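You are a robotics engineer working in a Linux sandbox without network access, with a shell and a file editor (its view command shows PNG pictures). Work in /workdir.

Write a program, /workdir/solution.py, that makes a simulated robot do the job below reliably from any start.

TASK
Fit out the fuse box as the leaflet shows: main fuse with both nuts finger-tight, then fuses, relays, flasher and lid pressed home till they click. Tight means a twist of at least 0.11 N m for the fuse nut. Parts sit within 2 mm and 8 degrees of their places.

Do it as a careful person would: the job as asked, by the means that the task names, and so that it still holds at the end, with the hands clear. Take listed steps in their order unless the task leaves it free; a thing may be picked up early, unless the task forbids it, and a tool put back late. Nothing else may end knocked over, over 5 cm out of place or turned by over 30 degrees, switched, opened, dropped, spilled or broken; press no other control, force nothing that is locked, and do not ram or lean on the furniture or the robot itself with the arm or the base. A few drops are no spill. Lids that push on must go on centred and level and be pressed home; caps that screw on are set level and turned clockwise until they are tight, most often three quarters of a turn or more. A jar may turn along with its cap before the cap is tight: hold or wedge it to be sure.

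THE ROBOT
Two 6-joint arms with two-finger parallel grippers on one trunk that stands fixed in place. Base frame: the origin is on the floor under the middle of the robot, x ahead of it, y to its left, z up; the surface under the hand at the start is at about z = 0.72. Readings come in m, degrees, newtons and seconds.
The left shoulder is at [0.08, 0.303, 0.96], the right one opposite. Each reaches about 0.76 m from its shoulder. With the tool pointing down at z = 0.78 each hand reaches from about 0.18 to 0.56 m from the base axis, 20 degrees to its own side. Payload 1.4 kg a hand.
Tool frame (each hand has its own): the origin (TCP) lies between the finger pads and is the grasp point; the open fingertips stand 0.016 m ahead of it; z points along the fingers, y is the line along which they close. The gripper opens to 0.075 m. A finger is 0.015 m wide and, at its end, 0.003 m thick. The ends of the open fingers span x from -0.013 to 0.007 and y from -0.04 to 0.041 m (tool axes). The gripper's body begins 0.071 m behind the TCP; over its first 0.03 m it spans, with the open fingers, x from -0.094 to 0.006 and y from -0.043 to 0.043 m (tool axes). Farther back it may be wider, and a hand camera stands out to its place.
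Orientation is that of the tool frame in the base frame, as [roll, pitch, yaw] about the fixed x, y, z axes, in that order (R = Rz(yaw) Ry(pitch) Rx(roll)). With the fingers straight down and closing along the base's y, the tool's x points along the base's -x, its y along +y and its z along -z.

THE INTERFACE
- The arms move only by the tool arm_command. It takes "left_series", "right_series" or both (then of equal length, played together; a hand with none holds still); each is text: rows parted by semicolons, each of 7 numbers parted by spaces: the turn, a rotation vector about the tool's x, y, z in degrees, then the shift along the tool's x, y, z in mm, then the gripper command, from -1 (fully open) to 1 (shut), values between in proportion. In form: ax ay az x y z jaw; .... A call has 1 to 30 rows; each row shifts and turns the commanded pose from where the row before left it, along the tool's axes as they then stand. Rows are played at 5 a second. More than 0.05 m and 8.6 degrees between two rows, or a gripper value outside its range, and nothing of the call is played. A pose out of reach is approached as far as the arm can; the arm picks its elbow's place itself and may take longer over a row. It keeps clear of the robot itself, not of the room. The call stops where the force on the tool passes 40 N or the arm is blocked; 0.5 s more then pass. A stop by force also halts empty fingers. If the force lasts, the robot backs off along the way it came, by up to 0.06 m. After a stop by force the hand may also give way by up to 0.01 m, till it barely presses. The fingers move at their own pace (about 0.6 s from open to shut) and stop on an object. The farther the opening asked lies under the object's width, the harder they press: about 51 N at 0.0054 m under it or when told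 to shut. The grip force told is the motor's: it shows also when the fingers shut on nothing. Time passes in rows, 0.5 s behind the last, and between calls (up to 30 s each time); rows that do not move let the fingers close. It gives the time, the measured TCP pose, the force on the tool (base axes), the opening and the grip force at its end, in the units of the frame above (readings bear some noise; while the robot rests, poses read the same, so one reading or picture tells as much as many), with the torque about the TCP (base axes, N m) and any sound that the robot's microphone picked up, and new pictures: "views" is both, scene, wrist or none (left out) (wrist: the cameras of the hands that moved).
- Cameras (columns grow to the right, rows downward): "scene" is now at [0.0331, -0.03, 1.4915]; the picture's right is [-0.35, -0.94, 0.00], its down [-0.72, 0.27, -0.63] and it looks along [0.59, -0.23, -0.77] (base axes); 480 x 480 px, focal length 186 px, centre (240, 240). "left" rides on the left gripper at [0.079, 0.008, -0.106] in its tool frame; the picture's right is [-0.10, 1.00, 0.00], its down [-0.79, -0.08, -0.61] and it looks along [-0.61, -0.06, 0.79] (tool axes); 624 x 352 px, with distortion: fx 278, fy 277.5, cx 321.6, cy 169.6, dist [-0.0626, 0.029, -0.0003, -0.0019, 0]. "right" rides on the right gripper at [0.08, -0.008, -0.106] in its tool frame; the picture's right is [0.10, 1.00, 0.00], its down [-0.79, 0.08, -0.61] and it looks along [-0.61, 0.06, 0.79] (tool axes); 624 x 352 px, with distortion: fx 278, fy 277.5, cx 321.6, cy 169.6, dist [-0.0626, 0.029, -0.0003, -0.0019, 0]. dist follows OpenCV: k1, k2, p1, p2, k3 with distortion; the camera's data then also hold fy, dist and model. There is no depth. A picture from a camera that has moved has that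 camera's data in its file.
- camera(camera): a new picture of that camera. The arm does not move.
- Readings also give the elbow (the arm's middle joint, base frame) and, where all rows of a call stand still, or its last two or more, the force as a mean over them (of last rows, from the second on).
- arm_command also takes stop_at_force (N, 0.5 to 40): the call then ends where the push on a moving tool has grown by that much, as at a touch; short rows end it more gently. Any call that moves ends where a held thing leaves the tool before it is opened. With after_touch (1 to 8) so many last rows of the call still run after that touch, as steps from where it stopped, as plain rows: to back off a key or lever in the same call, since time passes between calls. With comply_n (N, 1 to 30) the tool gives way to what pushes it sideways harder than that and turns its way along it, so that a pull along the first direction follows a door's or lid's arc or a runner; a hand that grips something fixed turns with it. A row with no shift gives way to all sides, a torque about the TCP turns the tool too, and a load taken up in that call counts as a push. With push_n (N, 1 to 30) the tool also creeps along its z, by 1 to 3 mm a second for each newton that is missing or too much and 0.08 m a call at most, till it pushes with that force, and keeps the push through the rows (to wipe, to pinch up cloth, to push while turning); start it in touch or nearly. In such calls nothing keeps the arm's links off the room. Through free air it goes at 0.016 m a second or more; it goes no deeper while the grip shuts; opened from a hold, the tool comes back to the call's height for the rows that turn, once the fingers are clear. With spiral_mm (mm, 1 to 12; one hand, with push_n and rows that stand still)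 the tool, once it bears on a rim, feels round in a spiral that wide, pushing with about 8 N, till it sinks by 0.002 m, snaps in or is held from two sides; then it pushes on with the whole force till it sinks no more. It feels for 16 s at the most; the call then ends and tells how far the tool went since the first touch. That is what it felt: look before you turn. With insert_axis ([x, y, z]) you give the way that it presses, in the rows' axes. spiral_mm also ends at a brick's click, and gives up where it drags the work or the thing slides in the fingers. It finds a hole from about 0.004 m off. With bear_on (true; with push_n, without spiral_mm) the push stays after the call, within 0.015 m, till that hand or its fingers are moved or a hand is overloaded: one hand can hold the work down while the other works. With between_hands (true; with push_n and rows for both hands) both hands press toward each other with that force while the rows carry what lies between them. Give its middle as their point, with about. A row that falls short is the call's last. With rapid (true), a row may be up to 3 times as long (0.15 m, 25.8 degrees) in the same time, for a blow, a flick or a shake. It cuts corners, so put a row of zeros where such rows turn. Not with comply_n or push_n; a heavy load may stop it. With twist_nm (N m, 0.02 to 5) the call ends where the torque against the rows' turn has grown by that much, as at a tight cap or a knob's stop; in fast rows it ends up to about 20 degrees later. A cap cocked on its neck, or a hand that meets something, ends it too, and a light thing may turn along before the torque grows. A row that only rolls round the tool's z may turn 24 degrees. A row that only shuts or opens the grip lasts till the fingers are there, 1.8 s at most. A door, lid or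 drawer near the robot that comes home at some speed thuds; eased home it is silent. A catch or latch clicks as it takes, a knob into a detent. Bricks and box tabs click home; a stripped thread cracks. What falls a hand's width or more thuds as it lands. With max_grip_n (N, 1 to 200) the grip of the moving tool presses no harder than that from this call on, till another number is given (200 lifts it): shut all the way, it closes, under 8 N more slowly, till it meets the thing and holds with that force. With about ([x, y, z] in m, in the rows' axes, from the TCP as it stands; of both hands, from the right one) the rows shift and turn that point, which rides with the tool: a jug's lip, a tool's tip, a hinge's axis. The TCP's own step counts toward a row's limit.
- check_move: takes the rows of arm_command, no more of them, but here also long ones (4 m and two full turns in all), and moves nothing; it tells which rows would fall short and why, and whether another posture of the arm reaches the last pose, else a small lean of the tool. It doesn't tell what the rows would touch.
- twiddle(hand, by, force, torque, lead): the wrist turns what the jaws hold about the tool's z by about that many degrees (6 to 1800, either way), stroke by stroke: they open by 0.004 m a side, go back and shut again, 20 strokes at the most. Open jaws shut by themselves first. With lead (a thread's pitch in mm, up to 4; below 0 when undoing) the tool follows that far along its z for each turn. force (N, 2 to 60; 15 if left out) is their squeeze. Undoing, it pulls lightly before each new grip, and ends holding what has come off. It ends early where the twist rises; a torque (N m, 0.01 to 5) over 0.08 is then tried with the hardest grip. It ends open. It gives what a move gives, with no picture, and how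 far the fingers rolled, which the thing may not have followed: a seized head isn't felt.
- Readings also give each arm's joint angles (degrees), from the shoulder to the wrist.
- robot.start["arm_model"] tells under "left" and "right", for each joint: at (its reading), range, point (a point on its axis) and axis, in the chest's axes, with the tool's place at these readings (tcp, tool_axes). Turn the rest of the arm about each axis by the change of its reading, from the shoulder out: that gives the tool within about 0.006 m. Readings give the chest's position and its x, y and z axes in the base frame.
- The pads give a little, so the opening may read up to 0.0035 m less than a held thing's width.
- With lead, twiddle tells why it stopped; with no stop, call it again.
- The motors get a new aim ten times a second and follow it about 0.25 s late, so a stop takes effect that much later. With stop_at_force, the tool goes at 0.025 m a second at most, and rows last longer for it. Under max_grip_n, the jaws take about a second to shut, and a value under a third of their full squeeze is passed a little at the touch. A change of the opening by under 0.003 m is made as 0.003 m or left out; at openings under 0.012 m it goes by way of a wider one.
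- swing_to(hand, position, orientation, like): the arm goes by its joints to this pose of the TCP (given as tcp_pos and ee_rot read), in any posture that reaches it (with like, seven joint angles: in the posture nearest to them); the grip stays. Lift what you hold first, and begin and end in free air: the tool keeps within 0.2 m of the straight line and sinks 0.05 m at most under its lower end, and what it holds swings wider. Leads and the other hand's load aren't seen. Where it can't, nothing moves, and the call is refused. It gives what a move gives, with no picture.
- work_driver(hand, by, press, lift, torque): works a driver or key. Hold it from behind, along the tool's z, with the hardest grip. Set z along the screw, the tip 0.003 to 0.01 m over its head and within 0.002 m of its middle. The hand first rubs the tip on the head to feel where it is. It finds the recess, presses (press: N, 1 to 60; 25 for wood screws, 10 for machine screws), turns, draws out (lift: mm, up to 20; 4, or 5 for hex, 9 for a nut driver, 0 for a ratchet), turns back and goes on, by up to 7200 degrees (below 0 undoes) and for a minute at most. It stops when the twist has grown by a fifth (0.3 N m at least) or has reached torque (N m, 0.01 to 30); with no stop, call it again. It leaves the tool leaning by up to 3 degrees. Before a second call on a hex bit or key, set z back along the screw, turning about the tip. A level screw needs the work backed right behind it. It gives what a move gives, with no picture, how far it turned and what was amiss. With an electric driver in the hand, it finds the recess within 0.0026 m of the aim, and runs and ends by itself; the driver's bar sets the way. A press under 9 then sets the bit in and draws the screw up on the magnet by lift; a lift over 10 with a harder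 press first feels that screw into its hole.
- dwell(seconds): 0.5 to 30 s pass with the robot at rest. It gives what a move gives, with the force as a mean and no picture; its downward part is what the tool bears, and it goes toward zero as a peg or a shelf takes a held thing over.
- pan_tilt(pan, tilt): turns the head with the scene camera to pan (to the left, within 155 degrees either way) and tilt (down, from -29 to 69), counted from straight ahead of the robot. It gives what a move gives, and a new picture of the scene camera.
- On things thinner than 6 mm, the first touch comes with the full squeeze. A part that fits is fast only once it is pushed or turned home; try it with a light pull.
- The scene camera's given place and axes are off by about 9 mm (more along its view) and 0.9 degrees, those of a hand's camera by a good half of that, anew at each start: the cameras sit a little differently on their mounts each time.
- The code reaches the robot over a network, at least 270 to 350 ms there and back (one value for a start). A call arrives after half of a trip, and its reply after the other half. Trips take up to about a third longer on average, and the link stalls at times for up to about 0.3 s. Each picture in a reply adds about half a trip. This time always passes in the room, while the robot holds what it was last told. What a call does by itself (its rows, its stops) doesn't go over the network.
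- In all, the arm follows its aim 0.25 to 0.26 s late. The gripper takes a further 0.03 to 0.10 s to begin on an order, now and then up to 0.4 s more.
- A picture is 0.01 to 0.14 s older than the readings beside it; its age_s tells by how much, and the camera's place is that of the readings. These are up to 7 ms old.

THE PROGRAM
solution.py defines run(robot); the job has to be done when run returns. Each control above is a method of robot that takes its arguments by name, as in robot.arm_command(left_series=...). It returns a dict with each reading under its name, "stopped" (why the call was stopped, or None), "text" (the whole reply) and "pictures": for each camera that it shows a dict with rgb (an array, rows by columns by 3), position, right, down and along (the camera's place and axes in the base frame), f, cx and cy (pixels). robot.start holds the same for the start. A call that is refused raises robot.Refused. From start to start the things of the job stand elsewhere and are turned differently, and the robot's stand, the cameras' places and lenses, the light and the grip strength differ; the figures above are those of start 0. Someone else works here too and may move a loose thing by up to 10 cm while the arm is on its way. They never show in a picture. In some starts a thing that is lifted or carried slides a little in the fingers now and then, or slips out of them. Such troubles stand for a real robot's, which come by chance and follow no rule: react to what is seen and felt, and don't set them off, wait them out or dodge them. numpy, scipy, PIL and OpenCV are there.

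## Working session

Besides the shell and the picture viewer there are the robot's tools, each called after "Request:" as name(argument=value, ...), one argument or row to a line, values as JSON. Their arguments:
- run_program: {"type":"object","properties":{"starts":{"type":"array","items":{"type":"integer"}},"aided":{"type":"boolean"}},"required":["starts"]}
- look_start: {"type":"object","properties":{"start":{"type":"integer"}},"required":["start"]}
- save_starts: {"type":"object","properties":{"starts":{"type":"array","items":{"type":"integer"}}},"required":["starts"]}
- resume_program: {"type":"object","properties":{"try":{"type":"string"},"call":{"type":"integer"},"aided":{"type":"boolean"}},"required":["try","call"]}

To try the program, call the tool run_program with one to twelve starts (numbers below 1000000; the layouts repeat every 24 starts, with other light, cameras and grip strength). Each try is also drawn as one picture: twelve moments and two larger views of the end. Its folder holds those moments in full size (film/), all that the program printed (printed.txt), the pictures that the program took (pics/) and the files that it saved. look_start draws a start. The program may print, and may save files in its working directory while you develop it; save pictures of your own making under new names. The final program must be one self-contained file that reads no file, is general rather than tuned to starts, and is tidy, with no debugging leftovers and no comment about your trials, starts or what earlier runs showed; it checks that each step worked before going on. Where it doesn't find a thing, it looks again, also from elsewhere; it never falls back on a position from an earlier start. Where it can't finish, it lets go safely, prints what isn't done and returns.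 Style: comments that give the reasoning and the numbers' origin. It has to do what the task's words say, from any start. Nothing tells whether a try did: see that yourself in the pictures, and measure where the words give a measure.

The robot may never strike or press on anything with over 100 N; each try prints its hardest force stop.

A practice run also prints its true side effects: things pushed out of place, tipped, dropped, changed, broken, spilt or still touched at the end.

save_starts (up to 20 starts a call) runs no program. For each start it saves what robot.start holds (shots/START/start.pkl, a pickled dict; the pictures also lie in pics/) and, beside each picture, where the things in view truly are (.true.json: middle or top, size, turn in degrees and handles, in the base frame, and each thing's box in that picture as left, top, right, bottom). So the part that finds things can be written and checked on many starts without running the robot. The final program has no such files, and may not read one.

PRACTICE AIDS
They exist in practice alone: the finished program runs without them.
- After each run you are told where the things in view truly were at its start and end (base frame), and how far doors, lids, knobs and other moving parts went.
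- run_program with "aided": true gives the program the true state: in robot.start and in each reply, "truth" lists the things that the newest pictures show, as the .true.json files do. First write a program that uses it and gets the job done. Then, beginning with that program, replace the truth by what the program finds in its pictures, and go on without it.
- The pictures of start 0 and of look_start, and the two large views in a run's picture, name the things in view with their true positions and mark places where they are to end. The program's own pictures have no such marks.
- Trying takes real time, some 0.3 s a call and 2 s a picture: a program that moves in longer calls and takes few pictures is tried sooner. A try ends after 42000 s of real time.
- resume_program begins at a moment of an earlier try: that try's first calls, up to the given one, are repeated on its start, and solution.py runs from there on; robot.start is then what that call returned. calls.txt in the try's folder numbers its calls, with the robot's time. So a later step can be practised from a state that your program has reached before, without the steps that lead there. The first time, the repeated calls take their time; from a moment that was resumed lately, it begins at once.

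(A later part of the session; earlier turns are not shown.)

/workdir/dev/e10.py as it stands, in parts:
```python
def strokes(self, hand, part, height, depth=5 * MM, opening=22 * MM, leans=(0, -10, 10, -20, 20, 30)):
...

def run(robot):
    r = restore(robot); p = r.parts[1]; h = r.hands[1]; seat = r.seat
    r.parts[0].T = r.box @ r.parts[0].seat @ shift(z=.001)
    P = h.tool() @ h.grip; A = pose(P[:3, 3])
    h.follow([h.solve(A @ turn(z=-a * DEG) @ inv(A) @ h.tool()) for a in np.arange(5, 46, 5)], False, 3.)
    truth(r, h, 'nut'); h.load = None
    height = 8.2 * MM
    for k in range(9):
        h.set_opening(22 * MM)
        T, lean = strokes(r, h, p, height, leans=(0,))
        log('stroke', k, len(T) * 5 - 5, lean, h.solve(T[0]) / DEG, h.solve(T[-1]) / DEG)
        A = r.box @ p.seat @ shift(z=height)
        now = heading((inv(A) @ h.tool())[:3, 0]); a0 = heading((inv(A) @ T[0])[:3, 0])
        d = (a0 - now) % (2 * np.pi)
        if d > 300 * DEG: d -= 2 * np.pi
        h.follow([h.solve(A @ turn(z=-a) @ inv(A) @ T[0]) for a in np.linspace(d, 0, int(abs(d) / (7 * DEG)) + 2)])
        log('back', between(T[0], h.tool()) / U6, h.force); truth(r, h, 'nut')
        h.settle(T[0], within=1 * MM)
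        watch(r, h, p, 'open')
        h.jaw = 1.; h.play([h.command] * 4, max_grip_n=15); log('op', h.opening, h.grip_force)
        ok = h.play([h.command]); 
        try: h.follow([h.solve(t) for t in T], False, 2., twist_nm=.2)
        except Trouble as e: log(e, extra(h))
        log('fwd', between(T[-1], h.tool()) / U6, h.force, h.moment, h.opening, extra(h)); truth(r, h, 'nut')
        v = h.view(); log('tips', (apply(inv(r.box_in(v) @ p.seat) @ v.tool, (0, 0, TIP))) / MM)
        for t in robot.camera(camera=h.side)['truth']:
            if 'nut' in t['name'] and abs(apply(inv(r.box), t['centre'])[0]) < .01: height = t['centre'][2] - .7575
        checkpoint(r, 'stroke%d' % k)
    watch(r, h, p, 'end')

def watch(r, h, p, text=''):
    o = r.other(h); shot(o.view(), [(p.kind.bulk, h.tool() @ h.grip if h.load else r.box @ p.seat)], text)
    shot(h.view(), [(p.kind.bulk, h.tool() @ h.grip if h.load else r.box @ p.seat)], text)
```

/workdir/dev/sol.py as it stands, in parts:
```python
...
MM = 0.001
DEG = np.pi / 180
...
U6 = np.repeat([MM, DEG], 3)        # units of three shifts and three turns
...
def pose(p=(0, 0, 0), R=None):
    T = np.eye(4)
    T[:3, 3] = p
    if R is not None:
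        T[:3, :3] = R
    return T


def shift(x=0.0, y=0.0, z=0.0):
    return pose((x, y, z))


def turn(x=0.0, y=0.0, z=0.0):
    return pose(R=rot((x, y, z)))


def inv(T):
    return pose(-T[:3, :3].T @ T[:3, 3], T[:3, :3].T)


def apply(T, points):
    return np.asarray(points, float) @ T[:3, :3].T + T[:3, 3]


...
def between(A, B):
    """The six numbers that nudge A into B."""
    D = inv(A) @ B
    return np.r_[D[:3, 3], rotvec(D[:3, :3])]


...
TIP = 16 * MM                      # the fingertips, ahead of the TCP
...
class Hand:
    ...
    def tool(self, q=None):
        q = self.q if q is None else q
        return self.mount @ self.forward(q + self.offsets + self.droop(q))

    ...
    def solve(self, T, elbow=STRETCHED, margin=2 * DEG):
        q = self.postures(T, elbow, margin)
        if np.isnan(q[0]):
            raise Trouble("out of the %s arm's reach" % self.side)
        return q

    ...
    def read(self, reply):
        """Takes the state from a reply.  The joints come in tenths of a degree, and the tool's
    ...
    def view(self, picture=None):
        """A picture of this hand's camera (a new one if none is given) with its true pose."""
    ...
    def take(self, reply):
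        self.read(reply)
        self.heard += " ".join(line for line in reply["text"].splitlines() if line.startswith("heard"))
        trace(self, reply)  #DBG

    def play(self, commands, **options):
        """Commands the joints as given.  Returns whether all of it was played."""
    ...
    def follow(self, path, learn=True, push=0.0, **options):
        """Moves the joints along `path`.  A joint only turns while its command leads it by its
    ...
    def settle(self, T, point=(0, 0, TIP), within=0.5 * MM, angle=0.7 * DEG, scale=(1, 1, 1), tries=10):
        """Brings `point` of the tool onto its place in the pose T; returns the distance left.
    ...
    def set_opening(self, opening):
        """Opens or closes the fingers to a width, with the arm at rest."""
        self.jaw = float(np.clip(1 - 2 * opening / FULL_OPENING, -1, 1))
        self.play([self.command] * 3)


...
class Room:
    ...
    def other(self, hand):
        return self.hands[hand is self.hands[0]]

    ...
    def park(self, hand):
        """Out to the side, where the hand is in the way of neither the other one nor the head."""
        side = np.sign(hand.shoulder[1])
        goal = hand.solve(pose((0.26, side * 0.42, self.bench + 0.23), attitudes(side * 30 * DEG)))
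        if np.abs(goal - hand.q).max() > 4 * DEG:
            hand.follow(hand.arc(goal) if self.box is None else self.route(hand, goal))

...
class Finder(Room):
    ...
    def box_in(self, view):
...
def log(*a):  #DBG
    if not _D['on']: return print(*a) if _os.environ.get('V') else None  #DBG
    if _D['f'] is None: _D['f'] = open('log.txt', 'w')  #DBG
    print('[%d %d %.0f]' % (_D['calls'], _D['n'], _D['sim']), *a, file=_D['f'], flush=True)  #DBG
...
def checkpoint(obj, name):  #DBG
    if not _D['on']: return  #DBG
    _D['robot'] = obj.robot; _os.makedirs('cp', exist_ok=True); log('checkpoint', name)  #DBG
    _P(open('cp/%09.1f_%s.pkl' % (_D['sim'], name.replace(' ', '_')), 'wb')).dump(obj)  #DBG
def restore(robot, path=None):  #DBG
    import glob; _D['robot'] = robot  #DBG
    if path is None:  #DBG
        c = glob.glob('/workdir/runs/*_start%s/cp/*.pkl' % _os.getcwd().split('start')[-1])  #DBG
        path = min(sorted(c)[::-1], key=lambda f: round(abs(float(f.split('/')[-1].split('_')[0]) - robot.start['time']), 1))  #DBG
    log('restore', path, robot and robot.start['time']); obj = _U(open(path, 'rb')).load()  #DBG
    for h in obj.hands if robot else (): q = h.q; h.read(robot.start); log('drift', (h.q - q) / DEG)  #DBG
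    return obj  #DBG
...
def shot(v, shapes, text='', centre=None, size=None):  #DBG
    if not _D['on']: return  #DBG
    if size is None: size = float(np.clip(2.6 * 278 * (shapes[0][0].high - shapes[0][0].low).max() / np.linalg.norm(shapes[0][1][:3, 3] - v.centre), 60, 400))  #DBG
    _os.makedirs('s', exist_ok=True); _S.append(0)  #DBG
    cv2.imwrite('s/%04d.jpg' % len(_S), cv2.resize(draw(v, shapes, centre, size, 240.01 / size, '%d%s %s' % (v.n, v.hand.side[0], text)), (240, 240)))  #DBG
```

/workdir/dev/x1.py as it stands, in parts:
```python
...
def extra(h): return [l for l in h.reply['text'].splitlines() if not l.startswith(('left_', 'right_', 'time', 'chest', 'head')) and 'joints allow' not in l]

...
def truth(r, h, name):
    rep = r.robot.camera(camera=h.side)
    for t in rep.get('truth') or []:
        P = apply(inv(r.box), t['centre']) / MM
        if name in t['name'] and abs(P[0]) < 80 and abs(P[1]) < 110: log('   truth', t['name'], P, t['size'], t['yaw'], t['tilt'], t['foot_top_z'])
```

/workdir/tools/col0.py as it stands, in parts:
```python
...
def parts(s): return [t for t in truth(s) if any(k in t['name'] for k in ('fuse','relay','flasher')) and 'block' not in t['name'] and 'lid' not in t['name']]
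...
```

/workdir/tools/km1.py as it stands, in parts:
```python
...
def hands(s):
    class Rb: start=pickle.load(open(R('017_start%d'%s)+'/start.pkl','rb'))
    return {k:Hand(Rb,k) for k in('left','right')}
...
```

```bash
cd /workdir; cat runs/026_start3/log.txt; cat runs/026_start3/trace.txt | cut -c1-420
```

```text
[0 0 0] restore /workdir/runs/025_start3/cp/0000483.7_on_stud.pkl 483.7
[0 0 0] drift [ 0.   -0.01 -0.01  0.   -0.    0.01]
[0 0 0] drift [ 0.01  0.   -0.   -0.   -0.    0.01]
[1 0 487]    truth fuse nut [  1.14 -19.34  16.69] [0.015, 0.013, 0.01] 105.0 0 [0.76, 0.77]
[2 0 489] stroke 0 230 0 [  34.82   50.29   78.06   49.18   91.14 -108.82] [ 25.09  50.63  77.52  49.43  91.28 111.44]
[4 0 499] back [ 14.25 -10.59  -5.13   3.64   1.3    2.31] [ 4.3 -0.6  0.5]
[4 0 499]    truth fuse nut [  1.14 -19.34  16.69] [0.015, 0.013, 0.01] -175.0 0 [0.76, 0.77]
1 487.1 147/0 send r tip [475.35 -62.3  760.47] q [ 25.24  52.3   75.52  49.52  90.98 103.75] F [-0.5 -0.3  3.1] M [-0.1  -0.23  0.31] op 0.0121 55.0 
2 489.2 149/0 send r tip [473.82 -62.81 760.6 ] q [ 25.28  52.29  75.49  49.99  91.   104.18] F [-0.57  0.45  0.84] M [ 0.02 -0.25  0.19] op 0.0222 0.1 
3 496.3 154/1 send r tip [481.88 -70.56 764.63] q [ 33.91  57.88  63.39  55.09  90.29 -63.43] F [6.  2.8 0.1] M [-0.05  0.73 -0.57] op 0.0226 1.9 
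4 499.0 156/1 send r tip [496.52 -67.3  770.17] q [  33.71   50.07   77.57   45.98   91.06 -107.6 ] F [ 4.3 -0.6  0.5] M [ 0.16  0.28 -0.2 ] op 0.0222 0.0 
5 501.2 158/1 send r tip [478.42 -71.06 766.4 ] q [  34.63   50.1    78.1    49.5    91.41 -109.22] F [-0.8 -0.2 -0.1] M [-0.03  0.04  0.01] op 0.0222 0.0 
6 502.3 159/1 send r tip [477.27 -65.22 763.47] q [  35.31   50.81   77.5    49.4    91.42 -109.23] F [-3.2 -2.1 -0.3] M [-0.03 -0.06  0.  ] op 0.0222 0.2  right hand out of reach, approached as far as the arm can: row 1 (row 1: the arm would meet the other arm; short by 0.006 m and 1.0 degrees)
7 503.3 160/1 rebase r tip [477.85 -65.9  763.91] q [  35.23   50.8    77.41   49.49   91.51 -109.21] F [ 0.2 -0.6  0.4] M [-0.01 -0.01  0.  ] op 0.0222 0.1 
```

```bash
cd /workdir; python3 - <<'E'
s=open('dev/e10.py').read()
a=s.index("def run(robot)"); b=s.index("def watch")
s=s[:a]+'''def run(robot):
    r = restore(robot); p = r.parts[1]; h = r.hands[1]; seat = r.seat
    r.parts[0].T = r.box @ r.parts[0].seat @ shift(z=.001)
    r.park(r.other(h))
    P = h.tool() @ h.grip; A = pose(P[:3, 3])
    h.follow([h.solve(A @ turn(z=-a * DEG) @ inv(A) @ h.tool()) for a in np.arange(5, 46, 5)], False, 3.)
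    truth(r, h, 'nut'); h.load = None
    height = 8.2 * MM
    for k in range(14):
        h.set_opening(22 * MM)
        T, lean = strokes(r, h, p, height, leans=(0, 10, 20))
        log('stroke', k, len(T) * 5 - 5, lean, h.solve(T[0]) / DEG, h.solve(T[-1]) / DEG)
        up = shift(z=.012)
        a, b = h.solve(up @ h.tool()), h.solve(up @ T[0])
        n = int(abs(a[5] - b[5]) / (7 * DEG)) + 2
        tip = apply(T[0], (0, 0, TIP))
        path = []
        for s in np.linspace(0, 1, n):
            R = h.tool(a + (b - a) * s)[:3, :3]; path.append(h.solve(up @ pose(tip, R) @ shift(z=-TIP)))
        h.follow(path)
        log('back', between(up @ T[0], h.tool()) / U6, h.force)
        h.settle(shift(z=.007) @ T[0], within=1.5 * MM)
        h.settle(T[0], within=1 * MM); truth(r, h, 'nut')
        shot(h.view(), [(p.kind.bulk, r.box @ p.seat @ shift(z=height))], 'open')
        h.jaw = 1.; h.play([h.command] * 4, max_grip_n=15); log('op', h.opening, h.grip_force)
        try: h.follow([h.solve(t) for t in T], False, 2., twist_nm=.2)
        except Trouble as e: log(e, extra(h))
        log('fwd', between(T[-1], h.tool()) / U6, h.force, h.moment, h.opening, extra(h)); truth(r, h, 'nut')
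        v = h.view(); log('tips', (apply(inv(r.box_in(v) @ p.seat) @ v.tool, (0, 0, TIP))) / MM)
        for t in robot.camera(camera=h.side)['truth']:
            if 'nut' in t['name'] and abs(apply(inv(r.box), t['centre'])[0]) < .01: height = t['centre'][2] - .7565
        checkpoint(r, 'stroke%d' % k)

'''+s[b:]
open('dev/e10.py','w').write(s)
E
tools/build dev/x1.py dev/e10.py
```

```text
(no output)
```

Request:
resume_program(
  try="025_start3",
  call=260,
  aided=true,
)

```text
start 3: the program ran to its end; ended at 924 s after 233 calls; force stops 0; side effects: fb nut0 is still touched; picture: runs/027_start3/film.png
truly, at the start (base frame, m): main fuse middle [0.268, 0.255, 0.726], turned -102.0 degrees; ten amp fuse middle [0.617, -0.233, 0.722], turned -136.0 degrees; fifteen amp fuse middle [0.625, -0.338, 0.722], turned 114.0 degrees; twenty amp fuse middle [0.619, -0.176, 0.722], turned -163.0 degrees; ten amp fuse middle [0.451, -0.165, 0.726], turned 90.0 degrees; thirty amp fuse middle [0.36, -0.146, 0.722], turned -64.0 degrees; fifteen amp fuse middle [0.297, -0.241, 0.722], turned -12.0 degrees; five amp fuse middle [0.623, -0.122, 0.722], turned -152.0 degrees; twenty amp fuse middle [0.281, -0.309, 0.722], turned -39.0 degrees; horn relay middle [0.353, -0.421, 0.734], turned -37.0 degrees; fan relay middle [0.613, 0.019, 0.734], turned 42.0 degrees; pump relay middle [0.609, -0.049, 0.734], turned 36.0 degrees; flasher unit middle [0.304, -0.076, 0.734], turned -170.0 degrees; cartridge fuse middle [0.5, -0.442, 0.726], turned 111.0 degrees; cartridge fuse middle [0.651, -0.425, 0.726], turned -102.0 degrees; fuse nut middle [0.347, 0.01, 0.725], turned -167.0 degrees
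truly, at the end (base frame, m): main fuse middle [0.476, -0.093, 0.757], turned -94.0 degrees; twenty amp fuse middle [0.619, -0.176, 0.722], turned -163.0 degrees; five amp fuse middle [0.623, -0.122, 0.722], turned -152.0 degrees; fan relay middle [0.613, 0.019, 0.734], turned 42.0 degrees; pump relay middle [0.609, -0.049, 0.734], turned 36.0 degrees; flasher unit middle [0.304, -0.076, 0.734], turned -170.0 degrees; cartridge fuse middle [0.5, -0.442, 0.726], turned 111.0 degrees; fuse nut middle [0.478, -0.069, 0.76], turned -4.0 degrees; fuse box lid middle [0.527, 0.196, 0.749], turned 75.0 degrees; fuse block middle [0.47, -0.306, 0.728], turned -94.0 degrees; fuse box leaflet middle [0.767, -0.078, 0.853], turned -94.0 degrees; long lead boot middle [0.501, 0.556, 0.728], turned -4.0 degrees; short lead boot middle [0.457, 0.613, 0.728], turned 176.0 degrees; long lead boot middle [0.544, 0.553, 0.728], turned -4.0 degrees; long lead boot middle [0.588, 0.55, 0.728], turned -4.0 degrees
```

```bash
cd /workdir; grep -v -e checkpoint -e settled runs/027_start3/log.txt | sed 's/\[0.015, 0.013, 0.01\]//' | awk '!/truth/ || /-1[789]\./' | cut -c1-200; tools/shots 027 0 0 7
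```

```text
[0 0 0] restore /workdir/runs/025_start3/cp/0000483.7_on_stud.pkl 483.7
[0 0 0] drift [ 0.   -0.01 -0.01  0.   -0.    0.01]
[0 0 0] drift [ 0.01  0.   -0.   -0.   -0.    0.01]
[2 0 491]    truth fuse nut [  2.14 -19.26  16.69]  102.0 0 [0.76, 0.77]
[3 0 494] stroke 0 230 0 [  34.82   50.29   78.06   49.18   91.14 -108.82] [ 25.09  50.63  77.52  49.43  91.28 111.44]
[5 0 504] back [-0.48 -0.19  0.9  -0.06  0.03  0.11] [1.7 1.1 0. ]
[10 0 511]    truth fuse nut [  2.14 -19.26  16.69]  102.0 0 [0.76, 0.77]
[11 1 515] op 0.0137 13.3
[13 1 527] fwd [ 2.35  0.39  0.3  -0.26  0.32 -0.6 ] [0.8 1.1 0.2] [-0.05  0.02  0.01] 0.0125 []
[13 1 527]    truth fuse nut [  2.14 -19.26  15.69]  -143.0 0 [0.759, 0.769]
[13 2 527] tips [-0.28  3.4   7.21]
[14 2 530] stroke 1 230 0 [  34.82   50.36   78.1    49.07   91.14 -108.82] [ 25.09  50.7   77.56  49.32  91.28 111.44]
[16 2 540] back [-0.94 -1.1  -1.58  0.2   0.13 -0.04] [ 1.6  1.1 -0.5]
[20 2 547]    truth fuse nut [  2.14 -19.26  15.69]  -143.0 0 [0.759, 0.769]
[21 3 550] op 0.0125 10.5
[23 3 562] fwd [ 1.    0.22  0.35  0.1   0.19 -0.57] [0.8 0.4 2.2] [-0.01  0.    0.01] 0.0125 []
[23 3 562]    truth fuse nut [  2.14 -19.26  15.69]  -23.0 0 [0.759, 0.769]
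[23 4 562] tips [0.04 1.82 6.89]
[24 4 566] stroke 2 230 0 [  34.82   50.36   78.1    49.07   91.14 -108.82] [ 25.09  50.7   77.56  49.32  91.28 111.44]
[26 4 576] back [-1.29  0.94  1.14 -0.42 -0.19 -0.08] [1.9 0.9 0.2]
[32 4 585]    truth fuse nut [  2.14 -19.26  15.69]  -23.0 0 [0.759, 0.769]
[33 5 589] op 0.0125 10.3
[35 5 601] fwd [ 1.46  0.01  1.68 -0.21  0.28 -0.31] [ 0.   1.2 -0.7] [ 0.01 -0.05  0.01] 0.0125 []
[35 5 601]    truth fuse nut [  2.14 -19.26  14.69]  96.0 0 [0.758, 0.768]
[35 6 601] tips [-0.04  2.13  5.29]
[36 6 604] stroke 3 230 0 [  34.83   50.46   78.16   48.91   91.14 -108.82] [ 25.09  50.8   77.62  49.16  91.28 111.44]
[38 6 615] back [ 2.27  0.31 -1.75  0.34  0.05  0.35] [ 0.9 -0.3 -0.1]
[44 6 623]    truth fuse nut [  2.14 -19.26  14.69]  96.0 0 [0.758, 0.768]
[45 7 626] op 0.0125 10.1
[47 7 639] fwd [ 1.32  0.04  0.59 -0.    0.31 -0.58] [0.6 0.9 0.2] [-0.01 -0.03 -0.01] 0.0125 []
[47 7 639]    truth fuse nut [  2.14 -19.26  13.69]  -143.0 0 [0.757, 0.767]
[47 8 639] tips [0.06 1.66 5.27]
[48 8 642] stroke 4 80 20 [ 27.66  55.39  67.59  57.57  71.22 -96.52] [ 29.32  45.05  88.07  24.97  85.48 -13.28]
[50 8 652] back [-0.26 -2.15 -3.56  0.64 -0.06 -0.06] [2.  0.4 1.1]
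[56 8 661]    truth fuse nut [  2.14 -19.26  13.69]  -143.0 0 [0.757, 0.767]
[57 9 665] op 0.014 14.5
[58 9 670] fwd [ 3.19  0.99 -1.95 -0.26  0.58  0.02] [-1.7 -1.3  0.3] [ 0.04 -0.05  0.03] 0.0121 []
[58 9 670]    truth fuse nut [  2.14 -19.26  13.69]  165.0 0 [0.757, 0.767]
[58 10 670] tips [-1.61 -1.52  8.43]
[59 10 673] stroke 5 80 20 [ 27.66  55.39  67.59  57.57  71.22 -96.52] [ 29.32  45.05  88.07  24.97  85.48 -13.28]
[60 10 678] back [ 2.52  1.79  2.36 -0.69  0.08  0.38] [2.9 1.2 0.1]
[65 10 685]    truth fuse nut [  2.14 -19.26  13.69]  165.0 0 [0.757, 0.767]
[66 11 689] op 0.014 14.3
[67 11 694] fwd [ 1.66  0.66 -0.28 -0.46  0.08 -0.11] [0.6 0.2 0.2] [0.02 0.04 0.01] 0.0125 []
[67 11 694]    truth fuse nut [  2.14 -19.26  13.69]  106.0 0 [0.757, 0.767]
[67 12 694] tips [-0.16  0.13  7.27]
[68 12 697] stroke 6 80 20 [ 27.66  55.39  67.59  57.57  71.22 -96.52] [ 29.32  45.05  88.07  24.97  85.48 -13.28]
[69 12 702] back [ 3.56  1.74 -1.23  0.03  0.02  0.42] [ 1.  -0.3  0.3]
[76 12 714]    truth fuse nut [  2.14 -19.26  13.69]  106.0 0 [0.757, 0.767]
[77 13 717] op 0.0121 14.8
[78 13 722] fwd [ 2.43  0.93 -1.49 -0.09  0.39 -0.23] [-1.2 -0.7  0.8] [ 0.02  0.01 -0.01] 0.0121 []
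[78 13 722]    truth fuse nut [  2.14 -19.26  12.69]  47.0 0 [0.756, 0.766]
[78 14 722] tips [-0.78 -0.72  8.27]
[79 14 726] stroke 7 60 10 [ 31.42  53.88  70.71  51.95  81.02 -82.14] [ 30.6   53.78  71.1   43.46  86.82 -22.66]
[80 14 730] back [ 1.04  2.01  1.09 -0.31  0.07  0.14] [0.4 0.4 0.2]
[91 14 748]    truth fuse nut [  2.14 -19.26  12.69]  47.0 0 [0.756, 0.766]
[92 15 751] op 0.0125 10.4
[93 15 756] fwd [ 0.26  0.55 -1.61 -0.36 -0.15 -0.14] [-0.2 -1.1  1.7] [ 0.01 -0.01  0.02] 0.0125 []
[93 15 756]    truth fuse nut [  2.14 -19.26  12.69]  -3.0 0 [0.756, 0.766]
[93 16 756] tips [-0.56 -0.59  7.34]
[94 16 759] stroke 8 60 10 [ 31.42  53.88  70.71  51.95  81.02 -82.14] [ 30.6   53.78  71.1   43.46  86.82 -22.66]
[95 16 764] back [ 0.36 -1.12 -1.85  0.34 -0.15 -0.09] [ 1.4 -0.2  0.3]
[103 16 775]    truth fuse nut [  2.14 -19.26  12.69]  -5.0 0 [0.756, 0.766]
[104 17 779] op 0.0125 13.9
[105 17 784] fwd [-0.9   0.62 -1.58 -0.23 -0.42 -0.04] [0.4 0.5 1.2] [0.06 0.04 0.  ] 0.0125 []
[105 17 784]    truth fuse nut [  2.14 -19.26  12.69]  -64.0 0 [0.756, 0.766]
[105 18 784] tips [0.15 0.67 7.36]
[106 18 787] stroke 9 60 10 [ 31.42  53.88  70.71  51.95  81.02 -82.14] [ 30.6   53.78  71.1   43.46  86.82 -22.66]
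[107 18 792] back [ 2.5  -0.15 -2.24 -0.01  0.01  0.1 ] [0.9 0.8 0.9]
[115 18 804]    truth fuse nut [  2.14 -19.26  12.69]  -64.0 0 [0.756, 0.766]
[116 19 808] op 0.0125 9.8
[117 19 812] fwd [ 0.68  0.74 -1.5  -0.08 -0.12 -0.25] [-0.5 -0.5 -0.4] [ 0.   -0.03 -0.01] 0.0125 []
[117 19 812]    truth fuse nut [  2.14 -19.26  12.69]  -124.0 0 [0.756, 0.766]
[117 20 812] tips [-0.7  -0.85  7.22]
[118 20 816] stroke 10 60 10 [ 31.42  53.88  70.71  51.95  81.02 -82.14] [ 30.6   53.78  71.1   43.46  86.82 -22.66]
[119 20 820] back [ 0.97  2.05  3.18 -0.6   0.13  0.13] [ 1.9  1.6 -0.8]
[125 20 830]    truth fuse nut [  2.14 -19.26  12.69]  -124.0 0 [0.756, 0.766]
[126 21 834] op 0.0125 14.9
[127 21 838] fwd [-0.51  0.47  1.18 -0.15 -0.45 -0.41] [2.  0.2 1.2] [-0.01  0.04  0.03] 0.0125 []
[127 21 838]    truth fuse nut [  2.14 -19.26  12.69]  177.0 0 [0.756, 0.766]
[127 22 838] tips [0.21 0.74 4.33]
[128 22 842] stroke 11 60 10 [ 31.42  53.88  70.71  51.95  81.02 -82.14] [ 30.6   53.78  71.1   43.46  86.82 -22.66]
[129 22 846] back [ 0.01  1.43 -0.12 -0.39  0.02  0.21] [ 1.   1.8 -0.6]
[132 22 851]    truth fuse nut [  2.14 -19.26  12.69]  177.0 0 [0.756, 0.766]
[133 23 854] op 0.0125 14.4
[134 23 858] fwd [-0.19  0.4   0.74 -0.23 -0.26 -0.23] [2.6 0.7 0.5] [ 0.    0.05 -0.01] 0.0125 []
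[134 23 858]    truth fuse nut [  2.14 -19.26  11.69]  116.0 0 [0.755, 0.765]
[134 24 858] tips [0.03 0.41 4.69]
[135 24 862] stroke 12 60 10 [ 31.42  53.97  70.78  51.79  81.02 -82.13] [ 30.61  53.87  71.16  43.3   86.82 -22.66]
[136 24 866] back [ 0.19  0.3   0.06 -0.12  0.07  0.14] [0.5 0.4 0.1]
[141 24 874]    truth fuse nut [  2.14 -19.26  11.69]  116.0 0 [0.755, 0.765]
[142 25 878] op 0.0125 13.9
[143 25 882] fwd [-0.3   0.63 -0.46 -0.45 -0.44 -0.24] [-0.2 -1.1 -0.7] [ 0.05 -0.01  0.  ] 0.0125 []
[143 25 882]    truth fuse nut [  2.14 -19.26  11.69]  57.0 0 [0.755, 0.765]
[143 26 882] tips [-0.04  0.3   5.03]
[144 26 885] stroke 13 60 10 [ 31.42  53.97  70.78  51.79  81.02 -82.13] [ 30.61  53.87  71.16  43.3   86.82 -22.66]
[145 26 890] back [ 1.59 -0.21 -0.4   0.19  0.05  0.29] [2.6 0.9 0. ]
[160 26 914]    truth fuse nut [  2.14 -19.26  11.69]  57.0 0 [0.755, 0.765]
[161 27 918] op 0.0125 13.1
[162 27 922] fwd [-0.15  0.78 -2.4  -0.13 -0.41 -0.04] [1.6 0.7 1.1] [0.02 0.03 0.01] 0.0125 []
[162 27 922]    truth fuse nut [  2.14 -19.26  11.69]  -4.0 0 [0.755, 0.765]
[162 28 922] tips [-0.4  -0.28  7.26]
14
```

```bash
cd /workdir; tools/cp 027 stroke13; python3 - <<'E'
s=open('dev/e10.py').read()
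a=s.index("    r.park(r.other(h))\n"); b=s.index("    for k in range(14)")
s=s[:a]+"    height = 3.5 * MM\n"+s[b:]
s=s.replace("range(14)","range(14, 28)").replace("h.force, h.moment, h.opening, extra(h))","h.force, h.moment, h.opening, h.heard, extra(h))")
open('dev/e10.py','w').write(s)
E
tools/build dev/x1.py dev/e10.py
```

```text
027_start3 490 0000922.0_stroke13
```

View /workdir/pics/a.png

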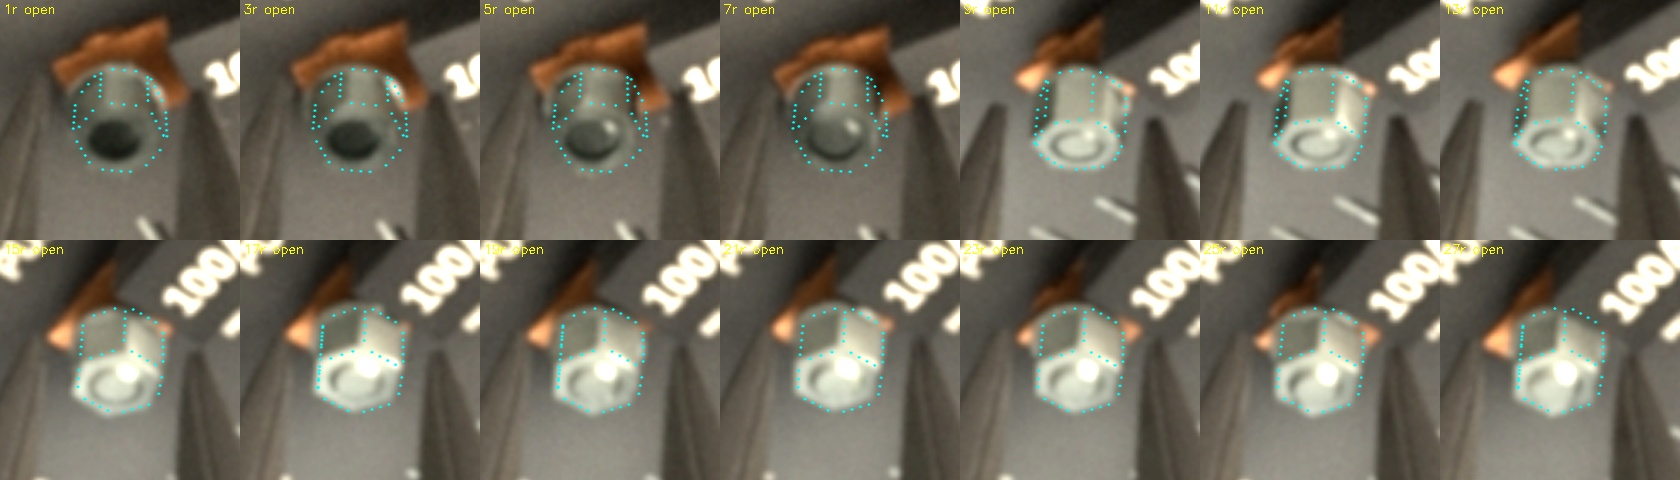

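Request:
resume_program(
  try="027_start3",
  call=490,
  aided=true,
)

```text
start 3: the program ran to its end; ended at 1309 s after 231 calls; force stops 0; side effects: fb nut0 is still touched; picture: runs/028_start3/film.png
truly, at the start (base frame, m): main fuse middle [0.268, 0.255, 0.726], turned -102.0 degrees; ten amp fuse middle [0.617, -0.233, 0.722], turned -136.0 degrees; fifteen amp fuse middle [0.625, -0.338, 0.722], turned 114.0 degrees; twenty amp fuse middle [0.619, -0.176, 0.722], turned -163.0 degrees; ten amp fuse middle [0.451, -0.165, 0.726], turned 90.0 degrees; thirty amp fuse middle [0.36, -0.146, 0.722], turned -64.0 degrees; fifteen amp fuse middle [0.297, -0.241, 0.722], turned -12.0 degrees; five amp fuse middle [0.623, -0.122, 0.722], turned -152.0 degrees; twenty amp fuse middle [0.281, -0.309, 0.722], turned -39.0 degrees; horn relay middle [0.353, -0.421, 0.734], turned -37.0 degrees; fan relay middle [0.613, 0.019, 0.734], turned 42.0 degrees; pump relay middle [0.609, -0.049, 0.734], turned 36.0 degrees; flasher unit middle [0.304, -0.076, 0.734], turned -170.0 degrees; cartridge fuse middle [0.5, -0.442, 0.726], turned 111.0 degrees; cartridge fuse middle [0.651, -0.425, 0.726], turned -102.0 degrees; fuse nut middle [0.347, 0.01, 0.725], turned -167.0 degrees
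truly, at the end (base frame, m): main fuse middle [0.476, -0.094, 0.757], turned -94.0 degrees; twenty amp fuse middle [0.619, -0.176, 0.722], turned -163.0 degrees; five amp fuse middle [0.623, -0.122, 0.722], turned -152.0 degrees; fan relay middle [0.613, 0.019, 0.734], turned 42.0 degrees; pump relay middle [0.609, -0.049, 0.734], turned 36.0 degrees; flasher unit middle [0.304, -0.076, 0.734], turned -170.0 degrees; cartridge fuse middle [0.5, -0.442, 0.726], turned 111.0 degrees; fuse nut middle [0.478, -0.069, 0.758], turned 142.0 degrees; fuse box lid middle [0.527, 0.196, 0.749], turned 75.0 degrees; fuse block middle [0.47, -0.306, 0.728], turned -94.0 degrees; fuse box leaflet middle [0.767, -0.078, 0.853], turned -94.0 degrees; long lead boot middle [0.501, 0.556, 0.728], turned -4.0 degrees; short lead boot middle [0.457, 0.613, 0.728], turned 176.0 degrees; long lead boot middle [0.544, 0.553, 0.728], turned -4.0 degrees; long lead boot middle [0.588, 0.55, 0.728], turned -4.0 degrees
```

```bash
cd /workdir; grep -v -e checkpoint -e settled -e ' back ' runs/028_start3/log.txt | sed 's/\[0.015, 0.013, 0.01\]//' | awk '!/truth/ || /-1[789]\./' | cut -c1-260 | tail -62
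```

```text
[63 7 1058]    truth fuse nut [  2.14 -19.26  10.69]  120.0 0 [0.754, 0.764]
[63 8 1058] tips [-0.03  0.37  2.09]
[64 8 1061] stroke 18 50 10 [ 31.41  54.04  70.89  50.72  81.15 -77.07] [ 30.71  53.96  71.22  43.56  86.05 -27.51]
[79 8 1087]    truth fuse nut [  2.14 -19.26  10.69]  120.0 0 [0.754, 0.764]
[80 9 1095] op 0.0179 11.4
[81 9 1099] fwd [ 0.04  0.6   1.58 -0.38 -0.53 -0.1 ] [ 1.6 -0.2  0. ] [-0.02  0.02 -0.01] 0.0125  []
[81 9 1099]    truth fuse nut [  2.14 -19.26  10.69]  61.0 0 [0.754, 0.764]
[81 10 1099] tips [-0.11  0.22  1.75]
[82 10 1102] stroke 19 50 10 [ 31.41  54.04  70.89  50.72  81.15 -77.07] [ 30.71  53.96  71.22  43.56  86.05 -27.51]
[90 10 1117]    truth fuse nut [  2.14 -19.26  10.69]  61.0 0 [0.754, 0.764]
[91 11 1121] op 0.0125 9.9
[92 11 1125] fwd [ 0.27  0.5   1.06 -0.37 -0.42 -0.19] [ 1.1 -0.2 -0.3] [ 0.05  0.02 -0.03] 0.0125  []
[92 11 1125]    truth fuse nut [  2.14 -19.26  10.69]  1.0 0 [0.754, 0.764]
[92 12 1125] tips [-0.17  0.1   2.29]
[93 12 1128] stroke 20 50 10 [ 31.41  54.04  70.89  50.72  81.15 -77.07] [ 30.71  53.96  71.22  43.56  86.05 -27.51]
[97 12 1137]    truth fuse nut [  2.14 -19.26  10.69]  1.0 0 [0.754, 0.764]
[98 13 1141] op 0.0125 16.1
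[99 13 1145] fwd [-0.01  0.27  0.85 -0.14 -0.43 -0.44] [ 1.6  0.2 -0.3] [-0.01 -0.02  0.01] 0.0125  []
[99 13 1145]    truth fuse nut [  2.14 -19.26  10.69]  -59.0 0 [0.754, 0.764]
[99 14 1145] tips [-0.13  0.17  2.41]
[100 14 1148] stroke 21 50 10 [ 31.41  54.04  70.89  50.72  81.15 -77.07] [ 30.71  53.96  71.22  43.56  86.05 -27.51]
[109 14 1166]    truth fuse nut [  2.14 -19.26  10.69]  -59.0 0 [0.754, 0.764]
[110 15 1170] op 0.0125 9.7
[111 15 1174] fwd [-0.61  0.27 -0.65 -0.11 -0.44 -0.3 ] [2.5 1.4 1.4] [ 0.02  0.04 -0.03] 0.0125  []
[111 15 1174]    truth fuse nut [  2.14 -19.26   9.69]  -119.0 0 [0.753, 0.763]
[111 16 1174] tips [0.01 0.66 3.95]
[112 16 1177] stroke 22 50 10 [ 31.41  54.13  70.96  50.56  81.15 -77.07] [ 30.72  54.06  71.28  43.4   86.05 -27.51]
[119 16 1190]    truth fuse nut [  2.14 -19.26   9.69]  -119.0 0 [0.753, 0.763]
[120 17 1194] op 0.0125 10.4
[121 17 1198] fwd [ 0.08 -0.04  1.08 -0.13 -0.23 -0.33] [2.2 1.3 1. ] [ 0.01  0.02 -0.02] 0.0125  []
[121 17 1198]    truth fuse nut [  2.14 -19.26   9.69]  -179.0 0 [0.753, 0.763]
[121 18 1198] tips [-0.08  0.27  1.22]
[122 18 1201] stroke 23 50 10 [ 31.41  54.13  70.96  50.56  81.15 -77.07] [ 30.72  54.06  71.28  43.4   86.05 -27.51]
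[129 18 1215]    truth fuse nut [  2.14 -19.26   9.69]  -179.0 0 [0.753, 0.763]
[130 19 1219] op 0.0125 9.9
[131 19 1223] fwd [-0.74  0.05  0.31 -0.13 -0.46 -0.91] [1.5 1.6 0.7] [0.01 0.03 0.04] 0.014  []
[131 19 1223]    truth fuse nut [  2.14 -19.26   9.69]  145.0 0 [0.753, 0.763]
[131 20 1223] tips [0.4  1.5  2.16]
[132 20 1226] stroke 24 50 10 [ 31.41  54.13  70.96  50.56  81.15 -77.07] [ 30.72  54.06  71.28  43.4   86.05 -27.51]
[136 20 1235]    truth fuse nut [  2.14 -19.26   9.69]  145.0 0 [0.753, 0.763]
[137 21 1239] op 0.014 14.2
[138 21 1243] fwd [ 0.14 -0.13  0.45 -0.1  -0.33 -0.88] [ 1.7  0.6 -0.6] [-0.03 -0.05  0.04] 0.014  []
[138 21 1243]    truth fuse nut [  2.14 -19.26   9.69]  143.0 0 [0.753, 0.763]
[138 22 1243] tips [0.02 0.52 1.92]
[139 22 1246] stroke 25 50 10 [ 31.41  54.13  70.96  50.56  81.15 -77.07] [ 30.72  54.06  71.28  43.4   86.05 -27.51]
[142 22 1254]    truth fuse nut [  2.14 -19.26   9.69]  143.0 0 [0.753, 0.763]
[143 23 1257] op 0.014 14.9
[144 23 1261] fwd [-0.45 -0.47  0.8  -0.13 -0.43 -0.88] [ 1.6  0.1 -0.2] [ 0.01 -0.03  0.07] 0.014  []
[144 23 1261]    truth fuse nut [  2.14 -19.26   9.69]  143.0 0 [0.753, 0.763]
[144 24 1261] tips [0.39 1.46 1.59]
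[145 24 1264] stroke 26 50 10 [ 31.41  54.13  70.96  50.56  81.15 -77.07] [ 30.72  54.06  71.28  43.4   86.05 -27.51]
[152 24 1279]    truth fuse nut [  2.14 -19.26   9.69]  143.0 0 [0.753, 0.763]
[153 25 1283] op 0.014 13.9
[154 25 1287] fwd [-0.91 -0.3   0.17 -0.13 -0.27 -0.9 ] [4.  1.4 2.4] [0.04 0.04 0.05] 0.014  []
[154 25 1287]    truth fuse nut [  2.14 -19.26   9.69]  143.0 0 [0.753, 0.763]
[154 26 1287] tips [0.29 1.3  2.22]
[155 26 1291] stroke 27 50 10 [ 31.41  54.13  70.96  50.56  81.15 -77.07] [ 30.72  54.06  71.28  43.4   86.05 -27.51]
[159 26 1300]    truth fuse nut [  2.14 -19.26   9.69]  143.0 0 [0.753, 0.763]
[160 27 1303] op 0.014 14.0
[161 27 1307] fwd [ 0.13 -0.64  2.51 -0.02 -0.3  -0.89] [ 1.6  0.2 -0.4] [-0.04  0.01  0.09] 0.014  []
[161 27 1307]    truth fuse nut [  2.14 -19.26   9.69]  142.0 0 [0.753, 0.763]
[161 28 1307] tips [ 0.25  1.04 -0.08]
```

```bash
cd /workdir; tools/cp 028 stroke27; python3 - <<'E'
s=open('dev/e10.py').read()
s=s.replace("range(14, 28)","range(28, 34)").replace("3.5 * MM\n","1.5 * MM\n").replace("max_grip_n=15","max_grip_n=[25, 25, 40, 40, 200, 200][k - 28]").replace("twist_nm=.2)","twist_nm=[.3, .3, .2, .3, .2, .3][k - 28])")
s=s.replace("        checkpoint(r, 'stroke%d' % k)\n","""    rep = robot.twiddle(hand=h.side, by=30, force=15, torque=.2, lead=1.25); h.take(rep); log(extra(h)); truth(r, h, 'nut')
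""")
open('dev/e10.py','w').write(s)
E
tools/build dev/x1.py dev/e10.py
```

```text
028_start3 718 0001307.2_stroke27
```

Request:
resume_program(
  try="028_start3",
  call=718,
  aided=true,
)

```text
start 3: the program ran to its end; ended at 1475 s after 100 calls; force stops 0; side effects: fb main is still touched; picture: runs/029_start3/film.png
truly, at the start (base frame, m): main fuse middle [0.268, 0.255, 0.726], turned -102.0 degrees; ten amp fuse middle [0.617, -0.233, 0.722], turned -136.0 degrees; fifteen amp fuse middle [0.625, -0.338, 0.722], turned 114.0 degrees; twenty amp fuse middle [0.619, -0.176, 0.722], turned -163.0 degrees; ten amp fuse middle [0.451, -0.165, 0.726], turned 90.0 degrees; thirty amp fuse middle [0.36, -0.146, 0.722], turned -64.0 degrees; fifteen amp fuse middle [0.297, -0.241, 0.722], turned -12.0 degrees; five amp fuse middle [0.623, -0.122, 0.722], turned -152.0 degrees; twenty amp fuse middle [0.281, -0.309, 0.722], turned -39.0 degrees; horn relay middle [0.353, -0.421, 0.734], turned -37.0 degrees; fan relay middle [0.613, 0.019, 0.734], turned 42.0 degrees; pump relay middle [0.609, -0.049, 0.734], turned 36.0 degrees; flasher unit middle [0.304, -0.076, 0.734], turned -170.0 degrees; cartridge fuse middle [0.5, -0.442, 0.726], turned 111.0 degrees; cartridge fuse middle [0.651, -0.425, 0.726], turned -102.0 degrees; fuse nut middle [0.347, 0.01, 0.725], turned -167.0 degrees
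truly, at the end (base frame, m): main fuse middle [0.476, -0.094, 0.757], turned -95.0 degrees; ten amp fuse middle [0.617, -0.233, 0.722], turned -136.0 degrees; twenty amp fuse middle [0.619, -0.176, 0.722], turned -163.0 degrees; ten amp fuse middle [0.451, -0.165, 0.726], turned 90.0 degrees; five amp fuse middle [0.623, -0.122, 0.722], turned -152.0 degrees; fan relay middle [0.613, 0.019, 0.734], turned 42.0 degrees; pump relay middle [0.609, -0.049, 0.734], turned 36.0 degrees; flasher unit middle [0.304, -0.076, 0.734], turned -170.0 degrees; fuse nut middle [0.478, -0.069, 0.758], turned 125.0 degrees; fuse box lid middle [0.527, 0.196, 0.749], turned 75.0 degrees; fuse block middle [0.47, -0.306, 0.728], turned -94.0 degrees; fuse box leaflet middle [0.767, -0.078, 0.853], turned -94.0 degrees; long lead boot middle [0.501, 0.556, 0.728], turned -4.0 degrees; short lead boot middle [0.457, 0.613, 0.728], turned 176.0 degrees; long lead boot middle [0.544, 0.553, 0.728], turned -4.0 degrees; long lead boot middle [0.588, 0.55, 0.728], turned -4.0 degrees
```

```bash
cd /workdir; grep -v -e checkpoint -e settled -e ' back ' -e stroke -e drift runs/029_start3/log.txt | sed 's/\[0.015, 0.013, 0.01\]//' | awk '!/truth/ || /-1[789]\./' | cut -c1-460 | tail -62
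```

```text
[9 0 1324]    truth fuse nut [  2.14 -19.26   9.69]  143.0 0 [0.753, 0.763]
[10 1 1327] op 0.014 20.6
[11 1 1331] fwd [-0.39 -0.55  1.64  0.01 -0.31 -1.57] [2.4 0.2 0. ] [ 0.03 -0.05  0.1 ] 0.0133  []
[11 1 1331]    truth fuse nut [  2.14 -19.26   9.69]  137.0 0 [0.753, 0.763]
[11 2 1331] tips [0.33 1.42 0.58]
[19 2 1348]    truth fuse nut [  2.14 -19.26   9.69]  137.0 0 [0.753, 0.763]
[20 3 1351] op 0.014 20.8
[21 3 1355] fwd [-0.07 -0.8   0.17  0.   -0.27 -1.59] [1.6 0.6 0.3] [-0.06 -0.01  0.08] 0.0133  []
[21 3 1355]    truth fuse nut [  2.14 -19.26   9.69]  136.0 0 [0.753, 0.763]
[21 4 1355] tips [0.22 1.08 2.29]
[28 4 1371]    truth fuse nut [  2.14 -19.26   9.69]  136.0 0 [0.753, 0.763]
[29 5 1374] op 0.014 33.1
[30 5 1379] fwd [-0.22 -0.65  0.49 -0.03 -0.19 -1.77] [ 2.6  0.5 -0.2] [-0.05 -0.03  0.13] 0.0133  []
[30 5 1379]    truth fuse nut [  2.14 -19.26   9.69]  134.0 0 [0.753, 0.763]
[30 6 1379] tips [0.18 1.04 1.96]
[42 6 1404]    truth fuse nut [  2.14 -19.26   9.69]  134.0 0 [0.753, 0.763]
[43 7 1407] op 0.0137 33.6
[44 7 1411] fwd [-2.02 -1.12  0.18 -0.1  -0.76 -2.26] [ 3.3  0.9 -0.8] [0.03 0.02 0.17] 0.0133  []
[44 7 1411]    truth fuse nut [  2.14 -19.26   9.69]  134.0 0 [0.753, 0.763]
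[44 8 1411] tips [1.02 3.14 2.61]
[53 8 1430]    truth fuse nut [  2.14 -19.26   9.69]  134.0 0 [0.753, 0.763]
[54 9 1433] op 0.0137 55.3
[55 9 1437] fwd [-0.93 -1.03  0.46 -0.12 -0.52 -3.32] [2.1 0.  0.5] [0.05 0.06 0.4 ] 0.0121  []
[55 9 1437]    truth fuse nut [  2.14 -19.26   9.69]  127.0 0 [0.753, 0.763]
[55 10 1437] tips [0.61 2.02 2.01]
[66 10 1460]    truth fuse nut [  2.14 -19.26   9.69]  127.0 0 [0.753, 0.763]
[67 11 1463] op 0.0133 55.5
[68 11 1468] fwd [-0.76 -1.16  0.4  -0.2  -0.5  -2.63] [3.1 0.8 1.1] [0.16 0.06 0.28] 0.0121  []
[68 11 1468]    truth fuse nut [  2.14 -19.26   9.69]  126.0 0 [0.753, 0.763]
[68 12 1468] tips [0.6  1.95 2.12]
[69 12 1474]    truth fuse nut [  2.14 -19.26   9.69]  125.0 0 [0.753, 0.763]
```

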